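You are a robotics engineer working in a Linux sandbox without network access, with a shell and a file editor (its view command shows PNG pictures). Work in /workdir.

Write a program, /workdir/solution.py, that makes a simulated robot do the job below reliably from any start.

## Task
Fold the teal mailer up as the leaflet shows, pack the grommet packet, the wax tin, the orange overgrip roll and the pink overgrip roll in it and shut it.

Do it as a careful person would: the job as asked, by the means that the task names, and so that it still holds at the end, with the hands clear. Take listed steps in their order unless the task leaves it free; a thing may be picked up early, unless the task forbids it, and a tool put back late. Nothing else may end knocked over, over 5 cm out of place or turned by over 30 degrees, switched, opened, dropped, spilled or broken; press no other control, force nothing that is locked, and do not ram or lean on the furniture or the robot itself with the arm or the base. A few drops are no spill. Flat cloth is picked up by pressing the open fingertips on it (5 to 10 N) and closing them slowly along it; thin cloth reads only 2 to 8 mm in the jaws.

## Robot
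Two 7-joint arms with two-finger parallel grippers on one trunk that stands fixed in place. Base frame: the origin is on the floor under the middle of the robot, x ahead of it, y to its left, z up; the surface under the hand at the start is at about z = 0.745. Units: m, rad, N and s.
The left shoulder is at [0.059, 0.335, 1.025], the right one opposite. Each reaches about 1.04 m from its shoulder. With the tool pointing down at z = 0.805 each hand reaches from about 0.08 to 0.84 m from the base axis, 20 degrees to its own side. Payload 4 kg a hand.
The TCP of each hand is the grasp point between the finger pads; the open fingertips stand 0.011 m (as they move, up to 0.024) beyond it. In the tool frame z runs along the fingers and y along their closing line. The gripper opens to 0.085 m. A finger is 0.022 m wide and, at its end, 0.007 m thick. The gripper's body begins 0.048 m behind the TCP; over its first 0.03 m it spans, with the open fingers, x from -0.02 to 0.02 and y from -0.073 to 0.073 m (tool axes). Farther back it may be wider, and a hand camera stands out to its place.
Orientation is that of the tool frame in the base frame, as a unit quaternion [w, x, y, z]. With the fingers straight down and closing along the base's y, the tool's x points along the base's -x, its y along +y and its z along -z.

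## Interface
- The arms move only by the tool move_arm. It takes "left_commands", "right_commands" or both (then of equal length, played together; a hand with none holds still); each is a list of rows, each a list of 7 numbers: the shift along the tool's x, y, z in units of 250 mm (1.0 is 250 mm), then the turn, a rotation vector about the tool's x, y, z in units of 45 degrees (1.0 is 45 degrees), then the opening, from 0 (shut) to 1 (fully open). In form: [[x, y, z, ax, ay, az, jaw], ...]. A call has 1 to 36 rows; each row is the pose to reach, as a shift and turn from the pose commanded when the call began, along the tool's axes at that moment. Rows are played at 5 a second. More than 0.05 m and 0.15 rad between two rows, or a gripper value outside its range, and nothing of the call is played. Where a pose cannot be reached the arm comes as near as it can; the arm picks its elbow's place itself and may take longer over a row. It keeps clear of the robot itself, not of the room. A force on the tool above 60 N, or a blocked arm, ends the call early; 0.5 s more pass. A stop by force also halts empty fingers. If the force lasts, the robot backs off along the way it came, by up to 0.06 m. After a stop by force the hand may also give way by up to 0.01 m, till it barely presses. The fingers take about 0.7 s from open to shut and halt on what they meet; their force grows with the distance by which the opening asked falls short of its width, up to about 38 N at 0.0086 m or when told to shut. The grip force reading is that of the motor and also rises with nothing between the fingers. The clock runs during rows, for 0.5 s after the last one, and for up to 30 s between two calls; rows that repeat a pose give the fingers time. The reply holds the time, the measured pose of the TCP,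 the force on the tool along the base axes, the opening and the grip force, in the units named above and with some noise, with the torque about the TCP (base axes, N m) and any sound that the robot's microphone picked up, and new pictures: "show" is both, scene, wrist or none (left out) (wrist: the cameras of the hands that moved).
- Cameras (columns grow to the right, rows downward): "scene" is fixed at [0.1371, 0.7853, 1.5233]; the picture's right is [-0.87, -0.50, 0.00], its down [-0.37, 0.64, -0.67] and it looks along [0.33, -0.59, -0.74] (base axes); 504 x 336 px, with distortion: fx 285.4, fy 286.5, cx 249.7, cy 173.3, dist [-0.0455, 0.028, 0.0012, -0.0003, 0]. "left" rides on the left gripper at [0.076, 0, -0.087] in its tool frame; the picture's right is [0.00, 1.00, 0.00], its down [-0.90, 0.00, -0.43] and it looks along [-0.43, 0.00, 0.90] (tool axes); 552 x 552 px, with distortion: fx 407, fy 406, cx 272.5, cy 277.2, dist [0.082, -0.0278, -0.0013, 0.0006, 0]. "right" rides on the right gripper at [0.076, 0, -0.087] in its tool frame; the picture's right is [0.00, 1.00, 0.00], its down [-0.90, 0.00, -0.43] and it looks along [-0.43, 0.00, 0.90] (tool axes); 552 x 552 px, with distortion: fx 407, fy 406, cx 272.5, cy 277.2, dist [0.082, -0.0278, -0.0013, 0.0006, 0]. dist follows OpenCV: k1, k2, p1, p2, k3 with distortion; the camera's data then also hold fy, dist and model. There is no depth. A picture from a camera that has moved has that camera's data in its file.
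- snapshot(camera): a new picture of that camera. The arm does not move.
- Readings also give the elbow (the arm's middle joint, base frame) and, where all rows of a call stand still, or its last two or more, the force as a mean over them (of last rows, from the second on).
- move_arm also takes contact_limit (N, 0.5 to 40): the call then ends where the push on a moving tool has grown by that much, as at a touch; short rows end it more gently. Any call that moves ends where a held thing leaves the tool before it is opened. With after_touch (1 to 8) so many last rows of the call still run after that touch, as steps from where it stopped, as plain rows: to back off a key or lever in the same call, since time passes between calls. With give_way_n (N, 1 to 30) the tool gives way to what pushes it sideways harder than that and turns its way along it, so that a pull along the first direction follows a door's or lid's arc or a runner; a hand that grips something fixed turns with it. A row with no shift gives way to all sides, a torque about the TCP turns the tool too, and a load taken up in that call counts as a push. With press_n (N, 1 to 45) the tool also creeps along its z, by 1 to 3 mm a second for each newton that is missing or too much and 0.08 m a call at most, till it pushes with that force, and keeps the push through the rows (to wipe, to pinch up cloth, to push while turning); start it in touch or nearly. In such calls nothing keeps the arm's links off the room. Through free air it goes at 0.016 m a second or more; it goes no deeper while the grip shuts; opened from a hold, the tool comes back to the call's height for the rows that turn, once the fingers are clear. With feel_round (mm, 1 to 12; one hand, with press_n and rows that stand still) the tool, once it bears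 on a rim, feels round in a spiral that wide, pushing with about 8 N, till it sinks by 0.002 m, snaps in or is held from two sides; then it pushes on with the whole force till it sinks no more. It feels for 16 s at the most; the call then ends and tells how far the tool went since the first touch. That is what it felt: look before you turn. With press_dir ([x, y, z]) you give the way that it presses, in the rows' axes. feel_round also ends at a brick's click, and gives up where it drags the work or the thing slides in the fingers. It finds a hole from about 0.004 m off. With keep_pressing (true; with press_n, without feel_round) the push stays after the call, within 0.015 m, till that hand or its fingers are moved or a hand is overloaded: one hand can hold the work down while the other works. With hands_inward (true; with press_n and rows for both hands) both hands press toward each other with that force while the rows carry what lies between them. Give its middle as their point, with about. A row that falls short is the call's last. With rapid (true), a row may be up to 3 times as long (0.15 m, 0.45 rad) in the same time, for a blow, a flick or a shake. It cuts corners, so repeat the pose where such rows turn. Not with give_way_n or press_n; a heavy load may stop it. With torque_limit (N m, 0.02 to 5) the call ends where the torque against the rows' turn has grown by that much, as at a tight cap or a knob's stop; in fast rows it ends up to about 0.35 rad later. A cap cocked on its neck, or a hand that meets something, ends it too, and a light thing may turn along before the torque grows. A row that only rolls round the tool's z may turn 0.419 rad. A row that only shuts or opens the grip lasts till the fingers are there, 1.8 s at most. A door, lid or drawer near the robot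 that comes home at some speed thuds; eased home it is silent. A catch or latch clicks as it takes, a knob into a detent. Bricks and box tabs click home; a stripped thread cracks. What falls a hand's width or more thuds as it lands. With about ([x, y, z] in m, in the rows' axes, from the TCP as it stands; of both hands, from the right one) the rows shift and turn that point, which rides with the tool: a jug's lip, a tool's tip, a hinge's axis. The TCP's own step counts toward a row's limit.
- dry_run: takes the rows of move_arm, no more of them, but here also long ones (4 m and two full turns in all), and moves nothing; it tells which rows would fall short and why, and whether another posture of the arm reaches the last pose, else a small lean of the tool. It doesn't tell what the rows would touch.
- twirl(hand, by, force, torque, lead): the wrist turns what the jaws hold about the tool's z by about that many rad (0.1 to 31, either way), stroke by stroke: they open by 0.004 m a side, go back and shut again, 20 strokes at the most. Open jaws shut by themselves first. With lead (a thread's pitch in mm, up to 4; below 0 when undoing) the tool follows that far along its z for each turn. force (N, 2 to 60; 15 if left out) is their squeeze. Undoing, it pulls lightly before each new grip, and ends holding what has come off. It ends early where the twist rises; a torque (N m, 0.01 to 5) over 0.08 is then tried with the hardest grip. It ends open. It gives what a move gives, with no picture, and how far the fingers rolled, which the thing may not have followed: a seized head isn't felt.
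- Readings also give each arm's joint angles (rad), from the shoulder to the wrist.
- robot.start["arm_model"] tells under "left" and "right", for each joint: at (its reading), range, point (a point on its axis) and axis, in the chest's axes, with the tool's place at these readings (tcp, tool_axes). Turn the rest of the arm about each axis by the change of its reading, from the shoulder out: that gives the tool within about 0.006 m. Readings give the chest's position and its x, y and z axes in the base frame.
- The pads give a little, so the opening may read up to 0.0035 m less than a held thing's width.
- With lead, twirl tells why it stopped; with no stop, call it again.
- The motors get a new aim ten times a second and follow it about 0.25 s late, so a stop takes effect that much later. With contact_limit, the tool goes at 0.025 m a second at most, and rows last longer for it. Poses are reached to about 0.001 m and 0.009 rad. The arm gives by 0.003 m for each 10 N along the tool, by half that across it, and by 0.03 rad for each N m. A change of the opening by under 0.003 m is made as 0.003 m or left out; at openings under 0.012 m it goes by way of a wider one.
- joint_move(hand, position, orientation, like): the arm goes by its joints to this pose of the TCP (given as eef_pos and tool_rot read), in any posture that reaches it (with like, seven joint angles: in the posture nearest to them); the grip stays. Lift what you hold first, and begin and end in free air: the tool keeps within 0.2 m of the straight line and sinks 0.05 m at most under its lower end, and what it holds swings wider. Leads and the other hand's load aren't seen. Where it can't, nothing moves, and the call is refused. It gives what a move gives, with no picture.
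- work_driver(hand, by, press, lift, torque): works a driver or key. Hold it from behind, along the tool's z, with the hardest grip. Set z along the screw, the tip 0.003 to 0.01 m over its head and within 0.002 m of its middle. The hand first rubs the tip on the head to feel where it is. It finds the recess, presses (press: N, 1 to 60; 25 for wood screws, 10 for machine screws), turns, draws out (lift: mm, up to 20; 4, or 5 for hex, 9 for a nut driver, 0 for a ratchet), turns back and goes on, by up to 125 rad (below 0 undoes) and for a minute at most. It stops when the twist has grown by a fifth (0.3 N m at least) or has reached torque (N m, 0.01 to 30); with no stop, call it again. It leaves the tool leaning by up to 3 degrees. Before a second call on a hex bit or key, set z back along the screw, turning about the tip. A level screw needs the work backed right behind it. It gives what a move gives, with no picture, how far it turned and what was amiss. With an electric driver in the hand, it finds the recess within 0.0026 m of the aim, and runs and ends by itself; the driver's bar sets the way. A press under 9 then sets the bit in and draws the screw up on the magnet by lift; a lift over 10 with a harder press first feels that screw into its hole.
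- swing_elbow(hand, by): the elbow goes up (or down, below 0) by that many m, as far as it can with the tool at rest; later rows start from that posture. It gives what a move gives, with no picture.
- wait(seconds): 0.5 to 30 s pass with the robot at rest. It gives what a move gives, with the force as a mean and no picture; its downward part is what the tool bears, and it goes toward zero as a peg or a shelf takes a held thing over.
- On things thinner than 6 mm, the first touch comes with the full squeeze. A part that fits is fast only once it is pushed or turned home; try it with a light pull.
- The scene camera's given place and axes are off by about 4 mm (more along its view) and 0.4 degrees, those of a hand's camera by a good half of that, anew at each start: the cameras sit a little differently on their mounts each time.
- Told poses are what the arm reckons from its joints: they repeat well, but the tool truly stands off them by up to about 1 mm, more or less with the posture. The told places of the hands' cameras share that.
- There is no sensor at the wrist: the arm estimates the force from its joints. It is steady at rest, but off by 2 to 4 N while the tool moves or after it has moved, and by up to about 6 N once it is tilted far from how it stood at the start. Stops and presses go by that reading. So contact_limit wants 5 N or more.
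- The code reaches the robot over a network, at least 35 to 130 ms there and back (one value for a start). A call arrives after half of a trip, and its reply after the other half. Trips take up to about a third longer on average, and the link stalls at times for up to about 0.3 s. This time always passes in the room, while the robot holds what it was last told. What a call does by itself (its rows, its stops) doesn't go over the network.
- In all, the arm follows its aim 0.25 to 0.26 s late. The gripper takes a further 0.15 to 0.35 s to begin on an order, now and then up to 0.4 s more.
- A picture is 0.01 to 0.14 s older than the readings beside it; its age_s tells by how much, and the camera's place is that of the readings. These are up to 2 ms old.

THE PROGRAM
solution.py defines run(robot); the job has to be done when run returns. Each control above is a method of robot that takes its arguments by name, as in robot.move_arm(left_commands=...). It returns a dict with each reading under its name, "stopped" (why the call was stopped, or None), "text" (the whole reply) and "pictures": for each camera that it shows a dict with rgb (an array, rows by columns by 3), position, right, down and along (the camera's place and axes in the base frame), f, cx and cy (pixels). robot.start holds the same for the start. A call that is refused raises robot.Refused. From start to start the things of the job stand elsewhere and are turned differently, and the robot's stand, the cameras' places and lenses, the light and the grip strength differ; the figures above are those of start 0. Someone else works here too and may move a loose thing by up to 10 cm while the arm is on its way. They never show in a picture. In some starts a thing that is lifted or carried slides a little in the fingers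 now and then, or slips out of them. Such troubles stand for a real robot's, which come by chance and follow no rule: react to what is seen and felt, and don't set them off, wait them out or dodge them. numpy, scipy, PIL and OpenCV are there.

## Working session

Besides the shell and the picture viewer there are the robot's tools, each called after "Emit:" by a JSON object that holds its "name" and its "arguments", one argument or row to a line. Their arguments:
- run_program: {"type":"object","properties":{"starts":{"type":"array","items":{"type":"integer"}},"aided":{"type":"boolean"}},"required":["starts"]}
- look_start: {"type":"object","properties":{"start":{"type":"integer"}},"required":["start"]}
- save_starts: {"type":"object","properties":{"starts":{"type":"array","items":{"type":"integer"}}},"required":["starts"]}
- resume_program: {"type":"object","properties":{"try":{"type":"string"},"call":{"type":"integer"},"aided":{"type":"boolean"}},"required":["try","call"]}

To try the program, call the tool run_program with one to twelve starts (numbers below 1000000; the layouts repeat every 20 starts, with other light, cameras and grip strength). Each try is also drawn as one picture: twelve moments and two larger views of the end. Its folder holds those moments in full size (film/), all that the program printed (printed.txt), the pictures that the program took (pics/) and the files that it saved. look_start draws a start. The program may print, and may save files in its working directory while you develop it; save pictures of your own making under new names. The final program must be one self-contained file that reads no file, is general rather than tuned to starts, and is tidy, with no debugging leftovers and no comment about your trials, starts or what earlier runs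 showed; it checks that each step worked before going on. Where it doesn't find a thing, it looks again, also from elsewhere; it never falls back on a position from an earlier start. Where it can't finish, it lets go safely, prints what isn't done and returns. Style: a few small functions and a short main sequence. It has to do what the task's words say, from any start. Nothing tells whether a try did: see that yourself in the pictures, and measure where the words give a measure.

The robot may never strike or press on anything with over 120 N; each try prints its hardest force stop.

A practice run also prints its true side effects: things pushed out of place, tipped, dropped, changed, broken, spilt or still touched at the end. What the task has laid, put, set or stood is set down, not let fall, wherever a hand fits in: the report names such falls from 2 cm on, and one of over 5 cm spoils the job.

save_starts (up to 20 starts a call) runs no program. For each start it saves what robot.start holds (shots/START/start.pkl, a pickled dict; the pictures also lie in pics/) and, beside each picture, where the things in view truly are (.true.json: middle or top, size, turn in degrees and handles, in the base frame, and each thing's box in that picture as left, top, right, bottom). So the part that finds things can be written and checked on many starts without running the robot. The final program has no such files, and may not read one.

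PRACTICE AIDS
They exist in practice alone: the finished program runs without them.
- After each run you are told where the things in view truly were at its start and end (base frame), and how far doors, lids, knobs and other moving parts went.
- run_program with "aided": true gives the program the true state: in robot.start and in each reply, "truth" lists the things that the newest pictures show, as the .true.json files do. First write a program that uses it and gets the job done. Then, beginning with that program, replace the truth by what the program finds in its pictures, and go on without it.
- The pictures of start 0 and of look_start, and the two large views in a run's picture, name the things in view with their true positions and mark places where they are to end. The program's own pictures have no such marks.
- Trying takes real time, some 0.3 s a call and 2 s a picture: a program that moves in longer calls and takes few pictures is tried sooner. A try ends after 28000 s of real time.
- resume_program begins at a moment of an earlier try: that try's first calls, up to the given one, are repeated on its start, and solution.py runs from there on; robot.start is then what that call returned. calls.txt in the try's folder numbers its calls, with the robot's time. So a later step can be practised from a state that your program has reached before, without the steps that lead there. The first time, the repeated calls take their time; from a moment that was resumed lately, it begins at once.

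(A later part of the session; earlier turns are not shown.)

Emit:
{"name": "run_program", "arguments": {
  "starts": [1000,1021,1042,1063,1084,1105,1126,1147,1168,1189,1210,1231]
}}

```text
start 1000: the program ran to its end; ended at 847 s after 519 calls; force stops 0; side effects: none; picture: runs/074_start1000/film.png
truly, at the start (base frame, m): teal mailer middle [0.356, 0.292, 0.746], turned -71.0 degrees; grommet packet middle [0.403, -0.127, 0.765], turned -50.0 degrees; teal mailer inside top [0.36, 0.293, 0.748], turned -71.0 degrees; wax tin middle [0.453, -0.195, 0.764], turned -54.0 degrees; orange overgrip roll middle [0.322, -0.187, 0.767], turned -54.0 degrees; pink overgrip roll middle [0.372, -0.254, 0.767], turned -34.0 degrees; order board middle [0.389, -0.189, 0.749], turned -54.0 degrees; teal mailer right back ear middle [0.49, 0.2, 0.746], turned to 0.0 degrees (shut 90.0, open 0.0); red scrap tray middle [0.491, -0.425, 0.759], turned -90.0 degrees; teal mailer back wall middle [0.449, 0.324, 0.746], turned to -0.0 degrees (shut 90.0, open 0.0); teal mailer right lid wing middle [0.579, 0.246, 0.746], turned to 0.0 degrees (shut 90.0, open 0.0); teal mailer right outer wall middle [0.4, 0.164, 0.746], turned to 0.0 degrees (shut 90.0, open 0.0); teal mailer lid middle [0.54, 0.355, 0.746], turned to 0.0 degrees (shut 90.0, open 0.0); teal mailer right wall top middle [0.411, 0.131, 0.746], turned to 0.0 degrees (shut 90.0, open 0.0); teal mailer right inner wall middle [0.422, 0.099, 0.746], turned to 0.0 degrees (shut 90.0, open 0.0); teal mailer tuck flap middle [0.628, 0.385, 0.746], turned to -0.0 degrees (shut 90.0, open 0.0)
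truly, at the end (base frame, m): teal mailer middle [0.545, 0.162, 0.746], turned -86.0 degrees; teal mailer right wall top middle [0.553, 0.062, 0.809], turned to 92.5 degrees (shut 90.0, open 0.0); teal mailer left wall top middle [0.537, 0.262, 0.809], turned to 91.4 degrees (shut 90.0, open 0.0); teal mailer right lid wing middle [0.552, 0.07, 0.785], turned to 89.0 degrees (shut 90.0, open 0.0); teal mailer right front ear middle [0.516, 0.059, 0.777], turned to 89.6 degrees (shut 90.0, open 0.0); teal mailer left lid wing middle [0.537, 0.254, 0.785], turned to 89.0 degrees (shut 90.0, open 0.0); teal mailer lid middle [0.546, 0.162, 0.808], turned to 89.9 degrees (shut 90.0, open 0.0); teal mailer left front ear middle [0.5, 0.259, 0.777], turned to 89.6 degrees (shut 90.0, open 0.0); teal mailer right outer wall middle [0.553, 0.059, 0.778], turned to 89.6 degrees (shut 90.0, open 0.0); teal mailer right inner wall middle [0.553, 0.066, 0.778], turned to 86.8 degrees (shut 90.0, open 0.0); teal mailer left outer wall middle [0.537, 0.265, 0.778], turned to 89.6 degrees (shut 90.0, open 0.0); teal mailer left inner wall middle [0.538, 0.258, 0.778], turned to 88.0 degrees (shut 90.0, open 0.0); teal mailer tuck flap middle [0.481, 0.157, 0.779], turned to 89.7 degrees (shut 90.0, open 0.0); teal mailer front wall middle [0.478, 0.157, 0.778], turned to 89.2 degrees (shut 90.0, open 0.0); teal mailer back wall middle [0.611, 0.167, 0.778], turned to 91.1 degrees (shut 90.0, open 0.0); mailer leaflet middle [0.798, 0.293, 0.878], turned -91.0 degrees
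truly, parts that move: teal mailer right back ear turns from 90 (shut) to 0 (open) degrees: 0 at the start, -1.2 to 154 on the way, 89.6 at the end; teal mailer back wall turns from 90 (shut) to 0 (open) degrees: -0 at the start, -0.1 to 94.2 on the way, 91.1 at the end; teal mailer right lid wing turns from 90 (shut) to 0 (open) degrees: 0 at the start, 0 to 90.9 on the way, 89 at the end; teal mailer right outer wall turns from 90 (shut) to 0 (open) degrees: 0 at the start, 0 to 90.4 on the way, 89.6 at the end; teal mailer lid turns from 90 (shut) to 0 (open) degrees: 0 at the start, -2.2 to 89.9 on the way, 89.9 at the end; teal mailer right wall top turns from 90 (shut) to 0 (open) degrees: 0 at the start, 0 to 99.2 on the way, 92.5 at the end; teal mailer right inner wall turns from 90 (shut) to 0 (open) degrees: 0 at the start, 0 to 103.2 on the way, 86.8 at the end; teal mailer tuck flap turns from 90 (shut) to 0 (open) degrees: -0 at the start, -0 to 110.8 on the way, 89.7 at the end
Setback in 'pack': stopped in row 10 (right hand): the held thing left the tool; the commanded pose is now the measured one.
Setback in 'pack': the fingers missed the wax tin.
Setback in 'pack': the fingers missed the wax tin.
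Setback in 'pack': the fingers missed the wax tin.
The mailer is folded, packed and shut.

start 1021: the program ran to its end; ended at 753 s after 469 calls; force stops 0; side effects: none; picture: runs/074_start1021/film.png
truly, at the start (base frame, m): teal mailer middle [0.409, 0.298, 0.746], turned -81.0 degrees; grommet packet middle [0.509, -0.232, 0.765], turned 163.0 degrees; teal mailer inside top [0.413, 0.299, 0.748], turned -81.0 degrees; wax tin middle [0.431, -0.201, 0.764], turned 159.0 degrees; orange overgrip roll middle [0.545, -0.139, 0.767], turned 159.0 degrees; pink overgrip roll middle [0.467, -0.108, 0.767], turned 179.0 degrees; order board middle [0.487, -0.172, 0.749], turned 159.0 degrees; teal mailer right back ear middle [0.526, 0.186, 0.746], turned to 0.0 degrees (shut 90.0, open 0.0); teal mailer back wall middle [0.506, 0.314, 0.746], turned to -0.0 degrees (shut 90.0, open 0.0); teal mailer right outer wall middle [0.431, 0.165, 0.746], turned to 0.0 degrees (shut 90.0, open 0.0); teal mailer right wall top middle [0.437, 0.131, 0.746], turned to 0.0 degrees (shut 90.0, open 0.0); teal mailer right lid wing middle [0.621, 0.216, 0.746], turned to 0.0 degrees (shut 90.0, open 0.0); teal mailer lid middle [0.601, 0.33, 0.746], turned to 0.0 degrees (shut 90.0, open 0.0); teal mailer right inner wall middle [0.442, 0.097, 0.746], turned to 0.0 degrees (shut 90.0, open 0.0); teal mailer front wall middle [0.313, 0.283, 0.746], turned to 0.0 degrees (shut 90.0, open 0.0); teal mailer left back ear middle [0.484, 0.442, 0.746], turned to 0.0 degrees (shut 90.0, open 0.0)
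truly, at the end (base frame, m): teal mailer middle [0.544, 0.166, 0.746], turned -86.0 degrees; teal mailer right wall top middle [0.551, 0.066, 0.809], turned to 93.2 degrees (shut 90.0, open 0.0); teal mailer left wall top middle [0.536, 0.266, 0.809], turned to 91.8 degrees (shut 90.0, open 0.0); teal mailer right lid wing middle [0.55, 0.073, 0.785], turned to 89.0 degrees (shut 90.0, open 0.0); teal mailer right front ear middle [0.514, 0.063, 0.777], turned to 89.6 degrees (shut 90.0, open 0.0); teal mailer left lid wing middle [0.536, 0.258, 0.785], turned to 89.0 degrees (shut 90.0, open 0.0); teal mailer right outer wall middle [0.551, 0.062, 0.778], turned to 89.6 degrees (shut 90.0, open 0.0); teal mailer lid middle [0.544, 0.166, 0.808], turned to 90.0 degrees (shut 90.0, open 0.0); teal mailer right inner wall middle [0.551, 0.07, 0.778], turned to 86.2 degrees (shut 90.0, open 0.0); teal mailer left front ear middle [0.5, 0.263, 0.777], turned to 89.6 degrees (shut 90.0, open 0.0); teal mailer left outer wall middle [0.536, 0.269, 0.778], turned to 89.6 degrees (shut 90.0, open 0.0); teal mailer left inner wall middle [0.537, 0.262, 0.778], turned to 87.5 degrees (shut 90.0, open 0.0); teal mailer tuck flap middle [0.48, 0.161, 0.779], turned to 89.6 degrees (shut 90.0, open 0.0); teal mailer front wall middle [0.477, 0.161, 0.778], turned to 89.2 degrees (shut 90.0, open 0.0); teal mailer back wall middle [0.609, 0.17, 0.778], turned to 91.1 degrees (shut 90.0, open 0.0); order board middle [0.487, -0.172, 0.749], turned 159.0 degrees
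truly, parts that move: teal mailer right back ear turns from 90 (shut) to 0 (open) degrees: 0 at the start, -1.2 to 155.1 on the way, 89.6 at the end; teal mailer back wall turns from 90 (shut) to 0 (open) degrees: -0 at the start, -0 to 94.3 on the way, 91.1 at the end; teal mailer right outer wall turns from 90 (shut) to 0 (open) degrees: 0 at the start, -0.1 to 90.4 on the way, 89.6 at the end; teal mailer right wall top turns from 90 (shut) to 0 (open) degrees: 0 at the start, -0.3 to 99.2 on the way, 93.2 at the end; teal mailer right lid wing turns from 90 (shut) to 0 (open) degrees: 0 at the start, 0 to 90 on the way, 89 at the end; teal mailer lid turns from 90 (shut) to 0 (open) degrees: 0 at the start, -1.5 to 90 on the way, 90 at the end; teal mailer right inner wall turns from 90 (shut) to 0 (open) degrees: 0 at the start, 0 to 104 on the way, 86.2 at the end; teal mailer front wall turns from 90 (shut) to 0 (open) degrees: 0 at the start, 0 to 91 on the way, 89.2 at the end
Setback in 'pack': stopped in row 11 (right hand): the held thing left the tool; the commanded pose is now the measured one.
The mailer is folded, packed and shut.

start 1042: the program ran to its end; ended at 752 s after 444 calls; force stops 0; side effects: none; picture: runs/074_start1042/film.png
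truly, at the start (base frame, m): teal mailer middle [0.363, 0.177, 0.746], turned -99.0 degrees; grommet packet middle [0.521, -0.2, 0.765], turned -177.0 degrees; teal mailer inside top [0.367, 0.177, 0.748], turned -99.0 degrees; wax tin middle [0.438, -0.198, 0.764], turned 179.0 degrees; orange overgrip roll middle [0.524, -0.1, 0.767], turned 179.0 degrees; pink overgrip roll middle [0.44, -0.098, 0.767], turned -161.0 degrees; teal mailer back wall middle [0.46, 0.163, 0.746], turned to -0.0 degrees (shut 90.0, open 0.0); order board middle [0.481, -0.151, 0.749], turned 179.0 degrees; teal mailer right back ear middle [0.439, 0.034, 0.746], turned to 0.0 degrees (shut 90.0, open 0.0); teal mailer lid middle [0.556, 0.148, 0.746], turned to 0.0 degrees (shut 90.0, open 0.0); teal mailer right outer wall middle [0.343, 0.044, 0.746], turned to 0.0 degrees (shut 90.0, open 0.0); teal mailer left back ear middle [0.478, 0.291, 0.746], turned to 0.0 degrees (shut 90.0, open 0.0); teal mailer right lid wing middle [0.54, 0.034, 0.746], turned to 0.0 degrees (shut 90.0, open 0.0); teal mailer left outer wall middle [0.384, 0.311, 0.746], turned to 0.0 degrees (shut 90.0, open 0.0); teal mailer right wall top middle [0.338, 0.009, 0.746], turned to 0.0 degrees (shut 90.0, open 0.0); teal mailer front wall middle [0.267, 0.192, 0.746], turned to 0.0 degrees (shut 90.0, open 0.0)
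truly, at the end (base frame, m): teal mailer middle [0.543, 0.166, 0.746], turned -86.0 degrees; teal mailer right wall top middle [0.55, 0.066, 0.809], turned to 92.7 degrees (shut 90.0, open 0.0); teal mailer left wall top middle [0.537, 0.266, 0.809], turned to 90.6 degrees (shut 90.0, open 0.0); teal mailer right lid wing middle [0.549, 0.073, 0.785], turned to 89.0 degrees (shut 90.0, open 0.0); teal mailer right front ear middle [0.513, 0.063, 0.777], turned to 89.6 degrees (shut 90.0, open 0.0); teal mailer left lid wing middle [0.537, 0.258, 0.785], turned to 89.0 degrees (shut 90.0, open 0.0); teal mailer right outer wall middle [0.55, 0.062, 0.778], turned to 89.6 degrees (shut 90.0, open 0.0); teal mailer lid middle [0.544, 0.166, 0.808], turned to 90.5 degrees (shut 90.0, open 0.0); teal mailer left front ear middle [0.5, 0.263, 0.777], turned to 89.6 degrees (shut 90.0, open 0.0); teal mailer right inner wall middle [0.549, 0.069, 0.778], turned to 86.6 degrees (shut 90.0, open 0.0); teal mailer left outer wall middle [0.536, 0.269, 0.778], turned to 89.6 degrees (shut 90.0, open 0.0); teal mailer left inner wall middle [0.537, 0.262, 0.778], turned to 88.8 degrees (shut 90.0, open 0.0); teal mailer tuck flap middle [0.48, 0.161, 0.779], turned to 89.1 degrees (shut 90.0, open 0.0); teal mailer front wall middle [0.476, 0.161, 0.778], turned to 89.2 degrees (shut 90.0, open 0.0); teal mailer back wall middle [0.609, 0.17, 0.778], turned to 90.6 degrees (shut 90.0, open 0.0); order board middle [0.481, -0.151, 0.749], turned 179.0 degrees
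truly, parts that move: teal mailer back wall turns from 90 (shut) to 0 (open) degrees: -0 at the start, -0.1 to 94.6 on the way, 90.6 at the end; teal mailer right back ear turns from 90 (shut) to 0 (open) degrees: 0 at the start, -1.3 to 153.3 on the way, 89.6 at the end; teal mailer lid turns from 90 (shut) to 0 (open) degrees: 0 at the start, -2.2 to 90.5 on the way, 90.5 at the end; teal mailer right outer wall turns from 90 (shut) to 0 (open) degrees: 0 at the start, 0 to 90.4 on the way, 89.6 at the end; teal mailer left back ear turns from 90 (shut) to 0 (open) degrees: 0 at the start, -1.3 to 154.9 on the way, 89.8 at the end; teal mailer right lid wing turns from 90 (shut) to 0 (open) degrees: 0 at the start, 0 to 90.5 on the way, 89 at the end; teal mailer left outer wall turns from 90 (shut) to 0 (open) degrees: 0 at the start, 0 to 92.8 on the way, 89.6 at the end; teal mailer right wall top turns from 90 (shut) to 0 (open) degrees: 0 at the start, 0 to 99.1 on the way, 92.7 at the end
The mailer is folded, packed and shut.

start 1063: the program ran to its end; ended at 730 s after 444 calls; force stops 0; side effects: none; picture: runs/074_start1063/film.png
truly, at the start (base frame, m): teal mailer middle [0.358, 0.216, 0.746], turned -75.0 degrees; grommet packet middle [0.345, -0.217, 0.765], turned 75.0 degrees; teal mailer inside top [0.362, 0.217, 0.748], turned -75.0 degrees; wax tin middle [0.373, -0.138, 0.764], turned 71.0 degrees; orange overgrip roll middle [0.439, -0.25, 0.767], turned 71.0 degrees; pink overgrip roll middle [0.467, -0.171, 0.767], turned 91.0 degrees; teal mailer back wall middle [0.453, 0.241, 0.746], turned to -0.0 degrees (shut 90.0, open 0.0); teal mailer lid middle [0.546, 0.265, 0.746], turned to 0.0 degrees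 (shut 90.0, open 0.0); teal mailer right lid wing middle [0.577, 0.153, 0.746], turned to 0.0 degrees (shut 90.0, open 0.0); teal mailer right back ear middle [0.484, 0.115, 0.746], turned to 0.0 degrees (shut 90.0, open 0.0); order board middle [0.404, -0.193, 0.749], turned 71.0 degrees; teal mailer right outer wall middle [0.392, 0.085, 0.746], turned to 0.0 degrees (shut 90.0, open 0.0); teal mailer tuck flap middle [0.636, 0.288, 0.746], turned to -0.0 degrees (shut 90.0, open 0.0); teal mailer right wall top middle [0.401, 0.052, 0.746], turned to 0.0 degrees (shut 90.0, open 0.0); teal mailer left lid wing middle [0.519, 0.377, 0.746], turned to 0.0 degrees (shut 90.0, open 0.0); teal mailer left back ear middle [0.419, 0.366, 0.746], turned to 0.0 degrees (shut 90.0, open 0.0)
truly, at the end (base frame, m): teal mailer middle [0.544, 0.163, 0.746], turned -87.0 degrees; teal mailer right wall top middle [0.55, 0.063, 0.809], turned to 92.0 degrees (shut 90.0, open 0.0); teal mailer left wall top middle [0.538, 0.263, 0.809], turned to 91.2 degrees (shut 90.0, open 0.0); teal mailer right lid wing middle [0.549, 0.07, 0.785], turned to 89.0 degrees (shut 90.0, open 0.0); teal mailer right front ear middle [0.513, 0.06, 0.777], turned to 89.6 degrees (shut 90.0, open 0.0); teal mailer left lid wing middle [0.538, 0.255, 0.785], turned to 89.0 degrees (shut 90.0, open 0.0); teal mailer lid middle [0.545, 0.163, 0.809], turned to 90.2 degrees (shut 90.0, open 0.0); teal mailer left front ear middle [0.501, 0.26, 0.777], turned to 89.6 degrees (shut 90.0, open 0.0); teal mailer right outer wall middle [0.55, 0.059, 0.778], turned to 89.6 degrees (shut 90.0, open 0.0); teal mailer right inner wall middle [0.55, 0.066, 0.778], turned to 87.3 degrees (shut 90.0, open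 0.0); teal mailer left outer wall middle [0.538, 0.266, 0.778], turned to 89.6 degrees (shut 90.0, open 0.0); teal mailer left inner wall middle [0.538, 0.259, 0.778], turned to 88.1 degrees (shut 90.0, open 0.0); teal mailer tuck flap middle [0.48, 0.159, 0.78], turned to 89.4 degrees (shut 90.0, open 0.0); teal mailer front wall middle [0.477, 0.159, 0.778], turned to 89.5 degrees (shut 90.0, open 0.0); teal mailer back wall middle [0.61, 0.166, 0.778], turned to 90.6 degrees (shut 90.0, open 0.0); order board middle [0.404, -0.193, 0.749], turned 71.0 degrees
truly, parts that move: teal mailer back wall turns from 90 (shut) to 0 (open) degrees: -0 at the start, -0.1 to 94.6 on the way, 90.6 at the end; teal mailer lid turns from 90 (shut) to 0 (open) degrees: 0 at the start, -2.1 to 90.2 on the way, 90.2 at the end; teal mailer right lid wing turns from 90 (shut) to 0 (open) degrees: 0 at the start, 0 to 90.7 on the way, 89 at the end; teal mailer right back ear turns from 90 (shut) to 0 (open) degrees: 0 at the start, -1.2 to 152.7 on the way, 89.6 at the end; teal mailer right outer wall turns from 90 (shut) to 0 (open) degrees: 0 at the start, 0 to 90.4 on the way, 89.6 at the end; teal mailer tuck flap turns from 90 (shut) to 0 (open) degrees: -0 at the start, -0 to 108.8 on the way, 89.4 at the end; teal mailer right wall top turns from 90 (shut) to 0 (open) degrees: 0 at the start, 0 to 98.9 on the way, 92 at the end; teal mailer left lid wing turns from 90 (shut) to 0 (open) degrees: 0 at the start, 0 to 90.8 on the way, 89 at the end
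The mailer is folded, packed and shut.

start 1084: the program ran to its end; ended at 806 s after 500 calls; force stops 0; side effects: none; picture: runs/074_start1084/film.png
truly, at the start (base frame, m): teal mailer middle [0.362, 0.251, 0.746], turned -81.0 degrees; grommet packet middle [0.311, -0.186, 0.765], turned -4.0 degrees; teal mailer inside top [0.366, 0.251, 0.748], turned -81.0 degrees; wax tin middle [0.394, -0.198, 0.764], turned -8.0 degrees; orange overgrip roll middle [0.297, -0.285, 0.767], turned -8.0 degrees; pink overgrip roll middle [0.38, -0.297, 0.767], turned 12.0 degrees; order board middle [0.346, -0.239, 0.749], turned -8.0 degrees; teal mailer right back ear middle [0.479, 0.138, 0.746], turned to 0.0 degrees (shut 90.0, open 0.0); teal mailer right outer wall middle [0.384, 0.117, 0.746], turned to 0.0 degrees (shut 90.0, open 0.0); teal mailer right wall top middle [0.39, 0.083, 0.746], turned to 0.0 degrees (shut 90.0, open 0.0); teal mailer right inner wall middle [0.395, 0.049, 0.746], turned to 0.0 degrees (shut 90.0, open 0.0); teal mailer right lid wing middle [0.574, 0.168, 0.746], turned to 0.0 degrees (shut 90.0, open 0.0); teal mailer back wall middle [0.459, 0.267, 0.746], turned to -0.0 degrees (shut 90.0, open 0.0); teal mailer right front ear middle [0.288, 0.107, 0.746], turned to -0.0 degrees (shut 90.0, open 0.0); teal mailer lid middle [0.554, 0.282, 0.746], turned to 0.0 degrees (shut 90.0, open 0.0); teal mailer front wall middle [0.266, 0.235, 0.746], turned to 0.0 degrees (shut 90.0, open 0.0)
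truly, at the end (base frame, m): teal mailer middle [0.544, 0.166, 0.746], turned -86.0 degrees; teal mailer right wall top middle [0.551, 0.066, 0.809], turned to 93.1 degrees (shut 90.0, open 0.0); teal mailer left wall top middle [0.537, 0.265, 0.809], turned to 92.0 degrees (shut 90.0, open 0.0); teal mailer right lid wing middle [0.55, 0.073, 0.784], turned to 89.0 degrees (shut 90.0, open 0.0); teal mailer right front ear middle [0.514, 0.063, 0.777], turned to 89.6 degrees (shut 90.0, open 0.0); teal mailer left lid wing middle [0.537, 0.258, 0.784], turned to 89.0 degrees (shut 90.0, open 0.0); teal mailer right outer wall middle [0.551, 0.062, 0.778], turned to 89.6 degrees (shut 90.0, open 0.0); teal mailer left front ear middle [0.5, 0.263, 0.777], turned to 89.6 degrees (shut 90.0, open 0.0); teal mailer lid middle [0.545, 0.166, 0.808], turned to 90.3 degrees (shut 90.0, open 0.0); teal mailer right inner wall middle [0.551, 0.069, 0.778], turned to 86.3 degrees (shut 90.0, open 0.0); teal mailer left outer wall middle [0.537, 0.269, 0.778], turned to 89.6 degrees (shut 90.0, open 0.0); teal mailer left inner wall middle [0.538, 0.262, 0.778], turned to 87.3 degrees (shut 90.0, open 0.0); teal mailer tuck flap middle [0.48, 0.161, 0.778], turned to 89.3 degrees (shut 90.0, open 0.0); teal mailer front wall middle [0.477, 0.161, 0.778], turned to 89.2 degrees (shut 90.0, open 0.0); teal mailer back wall middle [0.61, 0.17, 0.778], turned to 91.0 degrees (shut 90.0, open 0.0); mailer leaflet middle [0.816, 0.21, 0.878], turned -85.0 degrees
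truly, parts that move: teal mailer right back ear turns from 90 (shut) to 0 (open) degrees: 0 at the start, -1.3 to 152.7 on the way, 89.6 at the end; teal mailer right outer wall turns from 90 (shut) to 0 (open) degrees: 0 at the start, 0 to 90.5 on the way, 89.6 at the end; teal mailer right wall top turns from 90 (shut) to 0 (open) degrees: 0 at the start, 0 to 99.4 on the way, 93.1 at the end; teal mailer right inner wall turns from 90 (shut) to 0 (open) degrees: 0 at the start, 0 to 100.2 on the way, 86.3 at the end; teal mailer right lid wing turns from 90 (shut) to 0 (open) degrees: 0 at the start, 0 to 90 on the way, 89 at the end; teal mailer back wall turns from 90 (shut) to 0 (open) degrees: -0 at the start, -0.1 to 94.6 on the way, 91 at the end; teal mailer right front ear turns from 90 (shut) to 0 (open) degrees: -0 at the start, -0.8 to 155.7 on the way, 89.6 at the end; teal mailer lid turns from 90 (shut) to 0 (open) degrees: 0 at the start, -1.8 to 90.3 on the way, 90.3 at the end
Setback in 'pack': stopped in row 14 (right hand): the held thing left the tool; the commanded pose is now the measured one.
Setback in 'pack': stopped in row 13 (right hand): the held thing left the tool; the commanded pose is now the measured one.
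The mailer is folded, packed and shut.

start 1105: the program ran to its end; ended at 749 s after 444 calls; force stops 0; side effects: none; picture: runs/074_start1105/film.png
truly, at the start (base frame, m): teal mailer middle [0.362, 0.158, 0.746], turned -78.0 degrees; grommet packet middle [0.454, -0.179, 0.765], turned -18.0 degrees; teal mailer inside top [0.366, 0.159, 0.748], turned -78.0 degrees; wax tin middle [0.531, -0.21, 0.764], turned -22.0 degrees; orange overgrip roll middle [0.416, -0.271, 0.767], turned -22.0 degrees; pink overgrip roll middle [0.494, -0.303, 0.767], turned -2.0 degrees; teal mailer lid middle [0.552, 0.199, 0.746], turned to 0.0 degrees (shut 90.0, open 0.0); teal mailer back wall middle [0.458, 0.179, 0.746], turned to -0.0 degrees (shut 90.0, open 0.0); teal mailer right lid wing middle [0.578, 0.086, 0.746], turned to 0.0 degrees (shut 90.0, open 0.0); order board middle [0.474, -0.239, 0.749], turned -22.0 degrees; teal mailer right back ear middle [0.483, 0.051, 0.746], turned to 0.0 degrees (shut 90.0, open 0.0); teal mailer tuck flap middle [0.643, 0.218, 0.746], turned to -0.0 degrees (shut 90.0, open 0.0); teal mailer left lid wing middle [0.529, 0.312, 0.746], turned to 0.0 degrees (shut 90.0, open 0.0); teal mailer left back ear middle [0.429, 0.305, 0.746], turned to 0.0 degrees (shut 90.0, open 0.0); teal mailer right outer wall middle [0.39, 0.026, 0.746], turned to 0.0 degrees (shut 90.0, open 0.0); teal mailer right wall top middle [0.397, -0.008, 0.746], turned to 0.0 degrees (shut 90.0, open 0.0)
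truly, at the end (base frame, m): teal mailer middle [0.543, 0.165, 0.746], turned -87.0 degrees; teal mailer right wall top middle [0.549, 0.065, 0.809], turned to 91.9 degrees (shut 90.0, open 0.0); teal mailer left wall top middle [0.537, 0.265, 0.809], turned to 91.1 degrees (shut 90.0, open 0.0); teal mailer right lid wing middle [0.547, 0.073, 0.786], turned to 89.0 degrees (shut 90.0, open 0.0); teal mailer left lid wing middle [0.537, 0.257, 0.786], turned to 89.0 degrees (shut 90.0, open 0.0); teal mailer right front ear middle [0.512, 0.063, 0.777], turned to 89.6 degrees (shut 90.0, open 0.0); teal mailer lid middle [0.543, 0.165, 0.81], turned to 88.9 degrees (shut 90.0, open 0.0); teal mailer left front ear middle [0.5, 0.263, 0.777], turned to 89.6 degrees (shut 90.0, open 0.0); teal mailer right outer wall middle [0.549, 0.062, 0.778], turned to 89.6 degrees (shut 90.0, open 0.0); teal mailer right inner wall middle [0.549, 0.069, 0.778], turned to 87.4 degrees (shut 90.0, open 0.0); teal mailer left outer wall middle [0.537, 0.269, 0.778], turned to 89.6 degrees (shut 90.0, open 0.0); teal mailer left inner wall middle [0.538, 0.261, 0.778], turned to 88.3 degrees (shut 90.0, open 0.0); teal mailer tuck flap middle [0.479, 0.162, 0.781], turned to 90.7 degrees (shut 90.0, open 0.0); teal mailer front wall middle [0.476, 0.161, 0.778], turned to 89.1 degrees (shut 90.0, open 0.0); teal mailer back wall middle [0.609, 0.169, 0.778], turned to 91.1 degrees (shut 90.0, open 0.0); mailer leaflet middle [0.812, 0.062, 0.878], turned -92.0 degrees
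truly, parts that move: teal mailer lid turns from 90 (shut) to 0 (open) degrees: 0 at the start, -2.2 to 88.9 on the way, 88.9 at the end; teal mailer back wall turns from 90 (shut) to 0 (open) degrees: -0 at the start, -0.1 to 91.5 on the way, 91.1 at the end; teal mailer right lid wing turns from 90 (shut) to 0 (open) degrees: 0 at the start, -0.4 to 90.2 on the way, 89 at the end; teal mailer right back ear turns from 90 (shut) to 0 (open) degrees: 0 at the start, -1.1 to 152.6 on the way, 89.6 at the end; teal mailer tuck flap turns from 90 (shut) to 0 (open) degrees: -0 at the start, -0 to 110.5 on the way, 90.7 at the end; teal mailer left lid wing turns from 90 (shut) to 0 (open) degrees: 0 at the start, 0 to 91.5 on the way, 89 at the end; teal mailer left back ear turns from 90 (shut) to 0 (open) degrees: 0 at the start, -1.2 to 156.6 on the way, 89.6 at the end; teal mailer right outer wall turns from 90 (shut) to 0 (open) degrees: 0 at the start, 0 to 90.5 on the way, 89.6 at the end
The mailer is folded, packed and shut.

start 1126: the program ran to its end; ended at 763 s after 478 calls; force stops 0; side effects: none; picture: runs/074_start1126/film.png
truly, at the start (base frame, m): teal mailer middle [0.414, 0.23, 0.746], turned -68.0 degrees; grommet packet middle [0.429, -0.111, 0.765], turned -58.0 degrees; teal mailer inside top [0.418, 0.231, 0.748], turned -68.0 degrees; wax tin middle [0.469, -0.185, 0.764], turned -62.0 degrees; orange overgrip roll middle [0.341, -0.158, 0.767], turned -62.0 degrees; pink overgrip roll middle [0.381, -0.232, 0.767], turned -42.0 degrees; teal mailer back wall middle [0.505, 0.266, 0.746], turned to -0.0 degrees (shut 90.0, open 0.0); teal mailer right back ear middle [0.552, 0.145, 0.746], turned to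 0.0 degrees (shut 90.0, open 0.0); teal mailer right outer wall middle [0.464, 0.104, 0.746], turned to 0.0 degrees (shut 90.0, open 0.0); teal mailer lid middle [0.594, 0.302, 0.746], turned to 0.0 degrees (shut 90.0, open 0.0); teal mailer right lid wing middle [0.639, 0.195, 0.746], turned to 0.0 degrees (shut 90.0, open 0.0); teal mailer right wall top middle [0.477, 0.072, 0.746], turned to 0.0 degrees (shut 90.0, open 0.0); teal mailer left back ear middle [0.456, 0.386, 0.746], turned to 0.0 degrees (shut 90.0, open 0.0); teal mailer front wall middle [0.323, 0.194, 0.746], turned to 0.0 degrees (shut 90.0, open 0.0); teal mailer right inner wall middle [0.489, 0.04, 0.746], turned to 0.0 degrees (shut 90.0, open 0.0); teal mailer left outer wall middle [0.364, 0.355, 0.746], turned to 0.0 degrees (shut 90.0, open 0.0)
truly, at the end (base frame, m): teal mailer middle [0.543, 0.161, 0.746], turned -86.0 degrees; teal mailer right wall top middle [0.55, 0.061, 0.809], turned to 91.4 degrees (shut 90.0, open 0.0); teal mailer left wall top middle [0.536, 0.261, 0.809], turned to 91.0 degrees (shut 90.0, open 0.0); teal mailer right lid wing middle [0.549, 0.069, 0.784], turned to 89.0 degrees (shut 90.0, open 0.0); teal mailer right front ear middle [0.513, 0.058, 0.777], turned to 89.6 degrees (shut 90.0, open 0.0); teal mailer left lid wing middle [0.536, 0.253, 0.784], turned to 89.0 degrees (shut 90.0, open 0.0); teal mailer lid middle [0.544, 0.161, 0.808], turned to 90.5 degrees (shut 90.0, open 0.0); teal mailer left front ear middle [0.499, 0.258, 0.777], turned to 89.6 degrees (shut 90.0, open 0.0); teal mailer right outer wall middle [0.55, 0.058, 0.778], turned to 89.6 degrees (shut 90.0, open 0.0); teal mailer right inner wall middle [0.55, 0.065, 0.778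], turned to 88.0 degrees (shut 90.0, open 0.0); teal mailer left outer wall middle [0.536, 0.264, 0.778], turned to 89.6 degrees (shut 90.0, open 0.0); teal mailer left inner wall middle [0.536, 0.257, 0.778], turned to 88.4 degrees (shut 90.0, open 0.0); teal mailer tuck flap middle [0.479, 0.156, 0.778], turned to 89.1 degrees (shut 90.0, open 0.0); teal mailer front wall middle [0.476, 0.156, 0.778], turned to 89.2 degrees (shut 90.0, open 0.0); teal mailer back wall middle [0.609, 0.166, 0.778], turned to 90.8 degrees (shut 90.0, open 0.0); order board middle [0.407, -0.171, 0.749], turned -62.0 degrees
truly, parts that move: teal mailer back wall turns from 90 (shut) to 0 (open) degrees: -0 at the start, -0.1 to 95.8 on the way, 90.8 at the end; teal mailer right back ear turns from 90 (shut) to 0 (open) degrees: 0 at the start, -1.3 to 153.4 on the way, 89.6 at the end; teal mailer right outer wall turns from 90 (shut) to 0 (open) degrees: 0 at the start, 0 to 90.4 on the way, 89.6 at the end; teal mailer lid turns from 90 (shut) to 0 (open) degrees: 0 at the start, -2 to 90.5 on the way, 90.5 at the end; teal mailer right lid wing turns from 90 (shut) to 0 (open) degrees: 0 at the start, -0.8 to 91.2 on the way, 89 at the end; teal mailer right wall top turns from 90 (shut) to 0 (open) degrees: 0 at the start, 0 to 98 on the way, 91.4 at the end; teal mailer left back ear turns from 90 (shut) to 0 (open) degrees: 0 at the start, -1.3 to 156.6 on the way, 89.6 at the end; teal mailer front wall turns from 90 (shut) to 0 (open) degrees: 0 at the start, 0 to 91 on the way, 89.2 at the end
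Setback in 'pack': stopped in row 13 (right hand): the held thing left the tool; the commanded pose is now the measured one.
The mailer is folded, packed and shut.

start 1147: the program ran to its end; ended at 791 s after 464 calls; force stops 0; side effects: none; picture: runs/074_start1147/film.png
truly, at the start (base frame, m): teal mailer middle [0.459, 0.258, 0.746], turned -84.0 degrees; grommet packet middle [0.373, -0.117, 0.765], turned 87.0 degrees; teal mailer inside top [0.463, 0.258, 0.748], turned -84.0 degrees; wax tin middle [0.384, -0.034, 0.764], turned 83.0 degrees; orange overgrip roll middle [0.472, -0.13, 0.767], turned 83.0 degrees; pink overgrip roll middle [0.483, -0.046, 0.767], turned 103.0 degrees; order board middle [0.426, -0.081, 0.749], turned 83.0 degrees; teal mailer right inner wall middle [0.479, 0.055, 0.746], turned to 0.0 degrees (shut 90.0, open 0.0); teal mailer front wall middle [0.362, 0.248, 0.746], turned to 0.0 degrees (shut 90.0, open 0.0); teal mailer right front ear middle [0.376, 0.119, 0.746], turned to -0.0 degrees (shut 90.0, open 0.0); teal mailer right wall top middle [0.476, 0.089, 0.746], turned to 0.0 degrees (shut 90.0, open 0.0); teal mailer right outer wall middle [0.473, 0.123, 0.746], turned to 0.0 degrees (shut 90.0, open 0.0); teal mailer back wall middle [0.557, 0.267, 0.746], turned to -0.0 degrees (shut 90.0, open 0.0); teal mailer left front ear middle [0.35, 0.377, 0.746], turned to -0.0 degrees (shut 90.0, open 0.0); teal mailer left outer wall middle [0.446, 0.392, 0.746], turned to 0.0 degrees (shut 90.0, open 0.0); teal mailer right back ear middle [0.568, 0.138, 0.746], turned to 0.0 degrees (shut 90.0, open 0.0)
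truly, at the end (base frame, m): teal mailer middle [0.544, 0.166, 0.746], turned -86.0 degrees; teal mailer right wall top middle [0.55, 0.066, 0.809], turned to 91.9 degrees (shut 90.0, open 0.0); teal mailer left wall top middle [0.538, 0.266, 0.809], turned to 91.2 degrees (shut 90.0, open 0.0); teal mailer right lid wing middle [0.55, 0.074, 0.784], turned to 89.0 degrees (shut 90.0, open 0.0); teal mailer right front ear middle [0.514, 0.064, 0.777], turned to 89.6 degrees (shut 90.0, open 0.0); teal mailer left lid wing middle [0.538, 0.258, 0.784], turned to 89.0 degrees (shut 90.0, open 0.0); teal mailer right outer wall middle [0.551, 0.063, 0.778], turned to 89.6 degrees (shut 90.0, open 0.0); teal mailer left front ear middle [0.501, 0.263, 0.777], turned to 89.6 degrees (shut 90.0, open 0.0); teal mailer lid middle [0.544, 0.166, 0.807], turned to 90.7 degrees (shut 90.0, open 0.0); teal mailer right inner wall middle [0.55, 0.07, 0.778], turned to 87.5 degrees (shut 90.0, open 0.0); teal mailer left outer wall middle [0.537, 0.269, 0.778], turned to 89.6 degrees (shut 90.0, open 0.0); teal mailer left inner wall middle [0.538, 0.262, 0.778], turned to 88.2 degrees (shut 90.0, open 0.0); teal mailer front wall middle [0.477, 0.162, 0.778], turned to 89.3 degrees (shut 90.0, open 0.0); teal mailer tuck flap middle [0.48, 0.162, 0.777], turned to 88.9 degrees (shut 90.0, open 0.0); teal mailer back wall middle [0.61, 0.17, 0.778], turned to 91.0 degrees (shut 90.0, open 0.0); order board middle [0.426, -0.081, 0.749], turned 83.0 degrees
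truly, parts that move: teal mailer right inner wall turns from 90 (shut) to 0 (open) degrees: 0 at the start, 0 to 108.1 on the way, 87.5 at the end; teal mailer front wall turns from 90 (shut) to 0 (open) degrees: 0 at the start, 0 to 91.2 on the way, 89.3 at the end; teal mailer right front ear turns from 90 (shut) to 0 (open) degrees: -0 at the start, -0.9 to 154.7 on the way, 89.6 at the end; teal mailer right wall top turns from 90 (shut) to 0 (open) degrees: 0 at the start, -1.5 to 99 on the way, 91.9 at the end; teal mailer right outer wall turns from 90 (shut) to 0 (open) degrees: 0 at the start, 0 to 90.8 on the way, 89.6 at the end; teal mailer back wall turns from 90 (shut) to 0 (open) degrees: -0 at the start, -0 to 93.7 on the way, 91 at the end; teal mailer left front ear turns from 90 (shut) to 0 (open) degrees: -0 at the start, -0.9 to 154.7 on the way, 89.6 at the end; teal mailer left outer wall turns from 90 (shut) to 0 (open) degrees: 0 at the start, 0 to 91.7 on the way, 89.6 at the end
Setback in 'pack': stopped in row 5 (right hand): the held thing left the tool; the commanded pose is now the measured one.
The mailer is folded, packed and shut.

start 1168: the program ran to its end; ended at 786 s after 460 calls; force stops 0; side effects: none; picture: runs/074_start1168/film.png
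truly, at the start (base frame, m): teal mailer middle [0.361, 0.313, 0.746], turned -85.0 degrees; grommet packet middle [0.426, -0.178, 0.765], turned -134.0 degrees; teal mailer inside top [0.365, 0.313, 0.748], turned -85.0 degrees; wax tin middle [0.363, -0.234, 0.764], turned -138.0 degrees; orange overgrip roll middle [0.359, -0.104, 0.767], turned -138.0 degrees; pink overgrip roll middle [0.296, -0.16, 0.767], turned -118.0 degrees; teal mailer lid middle [0.555, 0.329, 0.746], turned to 0.0 degrees (shut 90.0, open 0.0); teal mailer back wall middle [0.459, 0.321, 0.746], turned to -0.0 degrees (shut 90.0, open 0.0); teal mailer right lid wing middle [0.566, 0.214, 0.746], turned to 0.0 degrees (shut 90.0, open 0.0); teal mailer tuck flap middle [0.647, 0.337, 0.746], turned to -0.0 degrees (shut 90.0, open 0.0); teal mailer left lid wing middle [0.547, 0.444, 0.746], turned to 0.0 degrees (shut 90.0, open 0.0); teal mailer right back ear middle [0.468, 0.191, 0.746], turned to 0.0 degrees (shut 90.0, open 0.0); teal mailer left back ear middle [0.446, 0.45, 0.746], turned to 0.0 degrees (shut 90.0, open 0.0); order board middle [0.362, -0.17, 0.749], turned -138.0 degrees; mailer leaflet middle [0.799, 0.181, 0.878], turned -96.0 degrees; teal mailer right outer wall middle [0.372, 0.178, 0.746], turned to 0.0 degrees (shut 90.0, open 0.0)
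truly, at the end (base frame, m): teal mailer middle [0.544, 0.165, 0.746], turned -86.0 degrees; teal mailer right wall top middle [0.551, 0.065, 0.809], turned to 93.0 degrees (shut 90.0, open 0.0); teal mailer left wall top middle [0.537, 0.265, 0.809], turned to 91.5 degrees (shut 90.0, open 0.0); teal mailer right lid wing middle [0.55, 0.073, 0.785], turned to 89.0 degrees (shut 90.0, open 0.0); teal mailer right front ear middle [0.515, 0.063, 0.777], turned to 89.6 degrees (shut 90.0, open 0.0); teal mailer left lid wing middle [0.537, 0.257, 0.785], turned to 89.0 degrees (shut 90.0, open 0.0); teal mailer right outer wall middle [0.552, 0.062, 0.778], turned to 89.6 degrees (shut 90.0, open 0.0); teal mailer lid middle [0.545, 0.165, 0.808], turned to 89.9 degrees (shut 90.0, open 0.0); teal mailer left front ear middle [0.5, 0.262, 0.777], turned to 89.6 degrees (shut 90.0, open 0.0); teal mailer right inner wall middle [0.551, 0.069, 0.778], turned to 86.3 degrees (shut 90.0, open 0.0); teal mailer left outer wall middle [0.537, 0.268, 0.778], turned to 89.6 degrees (shut 90.0, open 0.0); teal mailer left inner wall middle [0.538, 0.261, 0.778], turned to 87.9 degrees (shut 90.0, open 0.0); teal mailer tuck flap middle [0.481, 0.161, 0.779], turned to 89.7 degrees (shut 90.0, open 0.0); teal mailer front wall middle [0.478, 0.16, 0.778], turned to 89.3 degrees (shut 90.0, open 0.0); teal mailer back wall middle [0.61, 0.17, 0.778], turned to 91.0 degrees (shut 90.0, open 0.0); order board middle [0.362, -0.17, 0.749], turned -138.0 degrees
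truly, parts that move: teal mailer lid turns from 90 (shut) to 0 (open) degrees: 0 at the start, -1.5 to 89.9 on the way, 89.9 at the end; teal mailer back wall turns from 90 (shut) to 0 (open) degrees: -0 at the start, -0.1 to 95.5 on the way, 91 at the end; teal mailer right lid wing turns from 90 (shut) to 0 (open) degrees: 0 at the start, 0 to 89.8 on the way, 89 at the end; teal mailer tuck flap turns from 90 (shut) to 0 (open) degrees: -0 at the start, -0 to 110.6 on the way, 89.7 at the end; teal mailer left lid wing turns from 90 (shut) to 0 (open) degrees: 0 at the start, 0 to 91.5 on the way, 89 at the end; teal mailer right back ear turns from 90 (shut) to 0 (open) degrees: 0 at the start, -1.3 to 153.3 on the way, 89.6 at the end; teal mailer left back ear turns from 90 (shut) to 0 (open) degrees: 0 at the start, -1.3 to 154.3 on the way, 89.6 at the end; teal mailer right outer wall turns from 90 (shut) to 0 (open) degrees: 0 at the start, 0 to 91 on the way, 89.6 at the end
The mailer is folded, packed and shut.

start 1189: the program ran to its end; ended at 799 s after 482 calls; force stops 1, the hardest at 60 N; side effects: none; picture: runs/074_start1189/film.png
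truly, at the start (base frame, m): teal mailer middle [0.361, 0.22, 0.746], turned -90.0 degrees; grommet packet middle [0.417, -0.265, 0.765], turned -158.0 degrees; teal mailer inside top [0.365, 0.22, 0.748], turned -90.0 degrees; wax tin middle [0.337, -0.292, 0.764], turned -162.0 degrees; orange overgrip roll middle [0.385, -0.17, 0.767], turned -162.0 degrees; pink overgrip roll middle [0.305, -0.197, 0.767], turned -142.0 degrees; teal mailer lid middle [0.555, 0.22, 0.746], turned to 0.0 degrees (shut 90.0, open 0.0); teal mailer back wall middle [0.459, 0.22, 0.746], turned to -0.0 degrees (shut 90.0, open 0.0); teal mailer right lid wing middle [0.557, 0.105, 0.746], turned to 0.0 degrees (shut 90.0, open 0.0); teal mailer right back ear middle [0.458, 0.09, 0.746], turned to 0.0 degrees (shut 90.0, open 0.0); order board middle [0.362, -0.233, 0.749], turned -162.0 degrees; teal mailer tuck flap middle [0.648, 0.22, 0.746], turned to -0.0 degrees (shut 90.0, open 0.0); teal mailer left lid wing middle [0.557, 0.336, 0.746], turned to 0.0 degrees (shut 90.0, open 0.0); teal mailer right outer wall middle [0.361, 0.085, 0.746], turned to 0.0 degrees (shut 90.0, open 0.0); teal mailer left back ear middle [0.458, 0.35, 0.746], turned to 0.0 degrees (shut 90.0, open 0.0); teal mailer right wall top middle [0.361, 0.05, 0.746], turned to 0.0 degrees (shut 90.0, open 0.0)
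truly, at the end (base frame, m): teal mailer middle [0.543, 0.164, 0.746], turned -87.0 degrees; teal mailer right wall top middle [0.549, 0.064, 0.809], turned to 90.5 degrees (shut 90.0, open 0.0); teal mailer left wall top middle [0.537, 0.264, 0.81], turned to 89.9 degrees (shut 90.0, open 0.0); teal mailer right lid wing middle [0.549, 0.071, 0.784], turned to 89.0 degrees (shut 90.0, open 0.0); teal mailer right front ear middle [0.512, 0.061, 0.777], turned to 89.6 degrees (shut 90.0, open 0.0); teal mailer left lid wing middle [0.538, 0.256, 0.784], turned to 89.0 degrees (shut 90.0, open 0.0); teal mailer right outer wall middle [0.549, 0.06, 0.778], turned to 89.6 degrees (shut 90.0, open 0.0); teal mailer right inner wall middle [0.549, 0.067, 0.778], turned to 88.9 degrees (shut 90.0, open 0.0); teal mailer lid middle [0.544, 0.164, 0.808], turned to 91.1 degrees (shut 90.0, open 0.0); teal mailer left front ear middle [0.5, 0.261, 0.777], turned to 89.6 degrees (shut 90.0, open 0.0); teal mailer left outer wall middle [0.537, 0.267, 0.778], turned to 89.6 degrees (shut 90.0, open 0.0); teal mailer left inner wall middle [0.537, 0.26, 0.778], turned to 89.5 degrees (shut 90.0, open 0.0); teal mailer front wall middle [0.476, 0.16, 0.778], turned to 89.5 degrees (shut 90.0, open 0.0); teal mailer tuck flap middle [0.479, 0.16, 0.777], turned to 88.5 degrees (shut 90.0, open 0.0); teal mailer back wall middle [0.609, 0.167, 0.778], turned to 90.6 degrees (shut 90.0, open 0.0); mailer leaflet middle [0.807, 0.249, 0.878], turned -100.0 degrees
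truly, parts that move: teal mailer lid turns from 90 (shut) to 0 (open) degrees: 0 at the start, -1.8 to 91.1 on the way, 91.1 at the end; teal mailer back wall turns from 90 (shut) to 0 (open) degrees: -0 at the start, -0.1 to 94 on the way, 90.6 at the end; teal mailer right lid wing turns from 90 (shut) to 0 (open) degrees: 0 at the start, -0.1 to 90.3 on the way, 89 at the end; teal mailer right back ear turns from 90 (shut) to 0 (open) degrees: 0 at the start, -1.2 to 153.5 on the way, 89.6 at the end; teal mailer tuck flap turns from 90 (shut) to 0 (open) degrees: -0 at the start, -0 to 111.3 on the way, 88.5 at the end; teal mailer left lid wing turns from 90 (shut) to 0 (open) degrees: 0 at the start, 0 to 91.1 on the way, 89 at the end; teal mailer right outer wall turns from 90 (shut) to 0 (open) degrees: 0 at the start, 0 to 90.4 on the way, 89.6 at the end; teal mailer left back ear turns from 90 (shut) to 0 (open) degrees: 0 at the start, -1.2 to 156.1 on the way, 89.8 at the end
Setback in 'stand_side': stopped in row 7 (left hand): the force on the tool passed its limit at 60 N (the readings are from after the stop); the commanded pose is now the measured one.
Setback in 'pack': the fingers missed the wax tin.
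The mailer is folded, packed and shut.

start 1210: the program ran to its end; ended at 746 s after 443 calls; force stops 0; side effects: none; picture: runs/074_start1210/film.png
truly, at the start (base frame, m): teal mailer middle [0.416, 0.162, 0.746], turned -86.0 degrees; grommet packet middle [0.487, -0.274, 0.765], turned -113.0 degrees; teal mailer inside top [0.42, 0.162, 0.748], turned -86.0 degrees; wax tin middle [0.449, -0.349, 0.764], turned -117.0 degrees; orange overgrip roll middle [0.397, -0.229, 0.767], turned -117.0 degrees; pink overgrip roll middle [0.36, -0.304, 0.767], turned -97.0 degrees; teal mailer back wall middle [0.514, 0.168, 0.746], turned to -0.0 degrees (shut 90.0, open 0.0); teal mailer lid middle [0.61, 0.174, 0.746], turned to 0.0 degrees (shut 90.0, open 0.0); teal mailer right back ear middle [0.52, 0.038, 0.746], turned to 0.0 degrees (shut 90.0, open 0.0); teal mailer right lid wing middle [0.619, 0.058, 0.746], turned to 0.0 degrees (shut 90.0, open 0.0); teal mailer right outer wall middle [0.424, 0.027, 0.746], turned to 0.0 degrees (shut 90.0, open 0.0); red scrap tray middle [0.541, -0.525, 0.759], turned -90.0 degrees; teal mailer left back ear middle [0.504, 0.297, 0.746], turned to 0.0 degrees (shut 90.0, open 0.0); teal mailer right wall top middle [0.426, -0.008, 0.746], turned to 0.0 degrees (shut 90.0, open 0.0); order board middle [0.425, -0.29, 0.749], turned -117.0 degrees; teal mailer left lid wing middle [0.604, 0.289, 0.746], turned to 0.0 degrees (shut 90.0, open 0.0)
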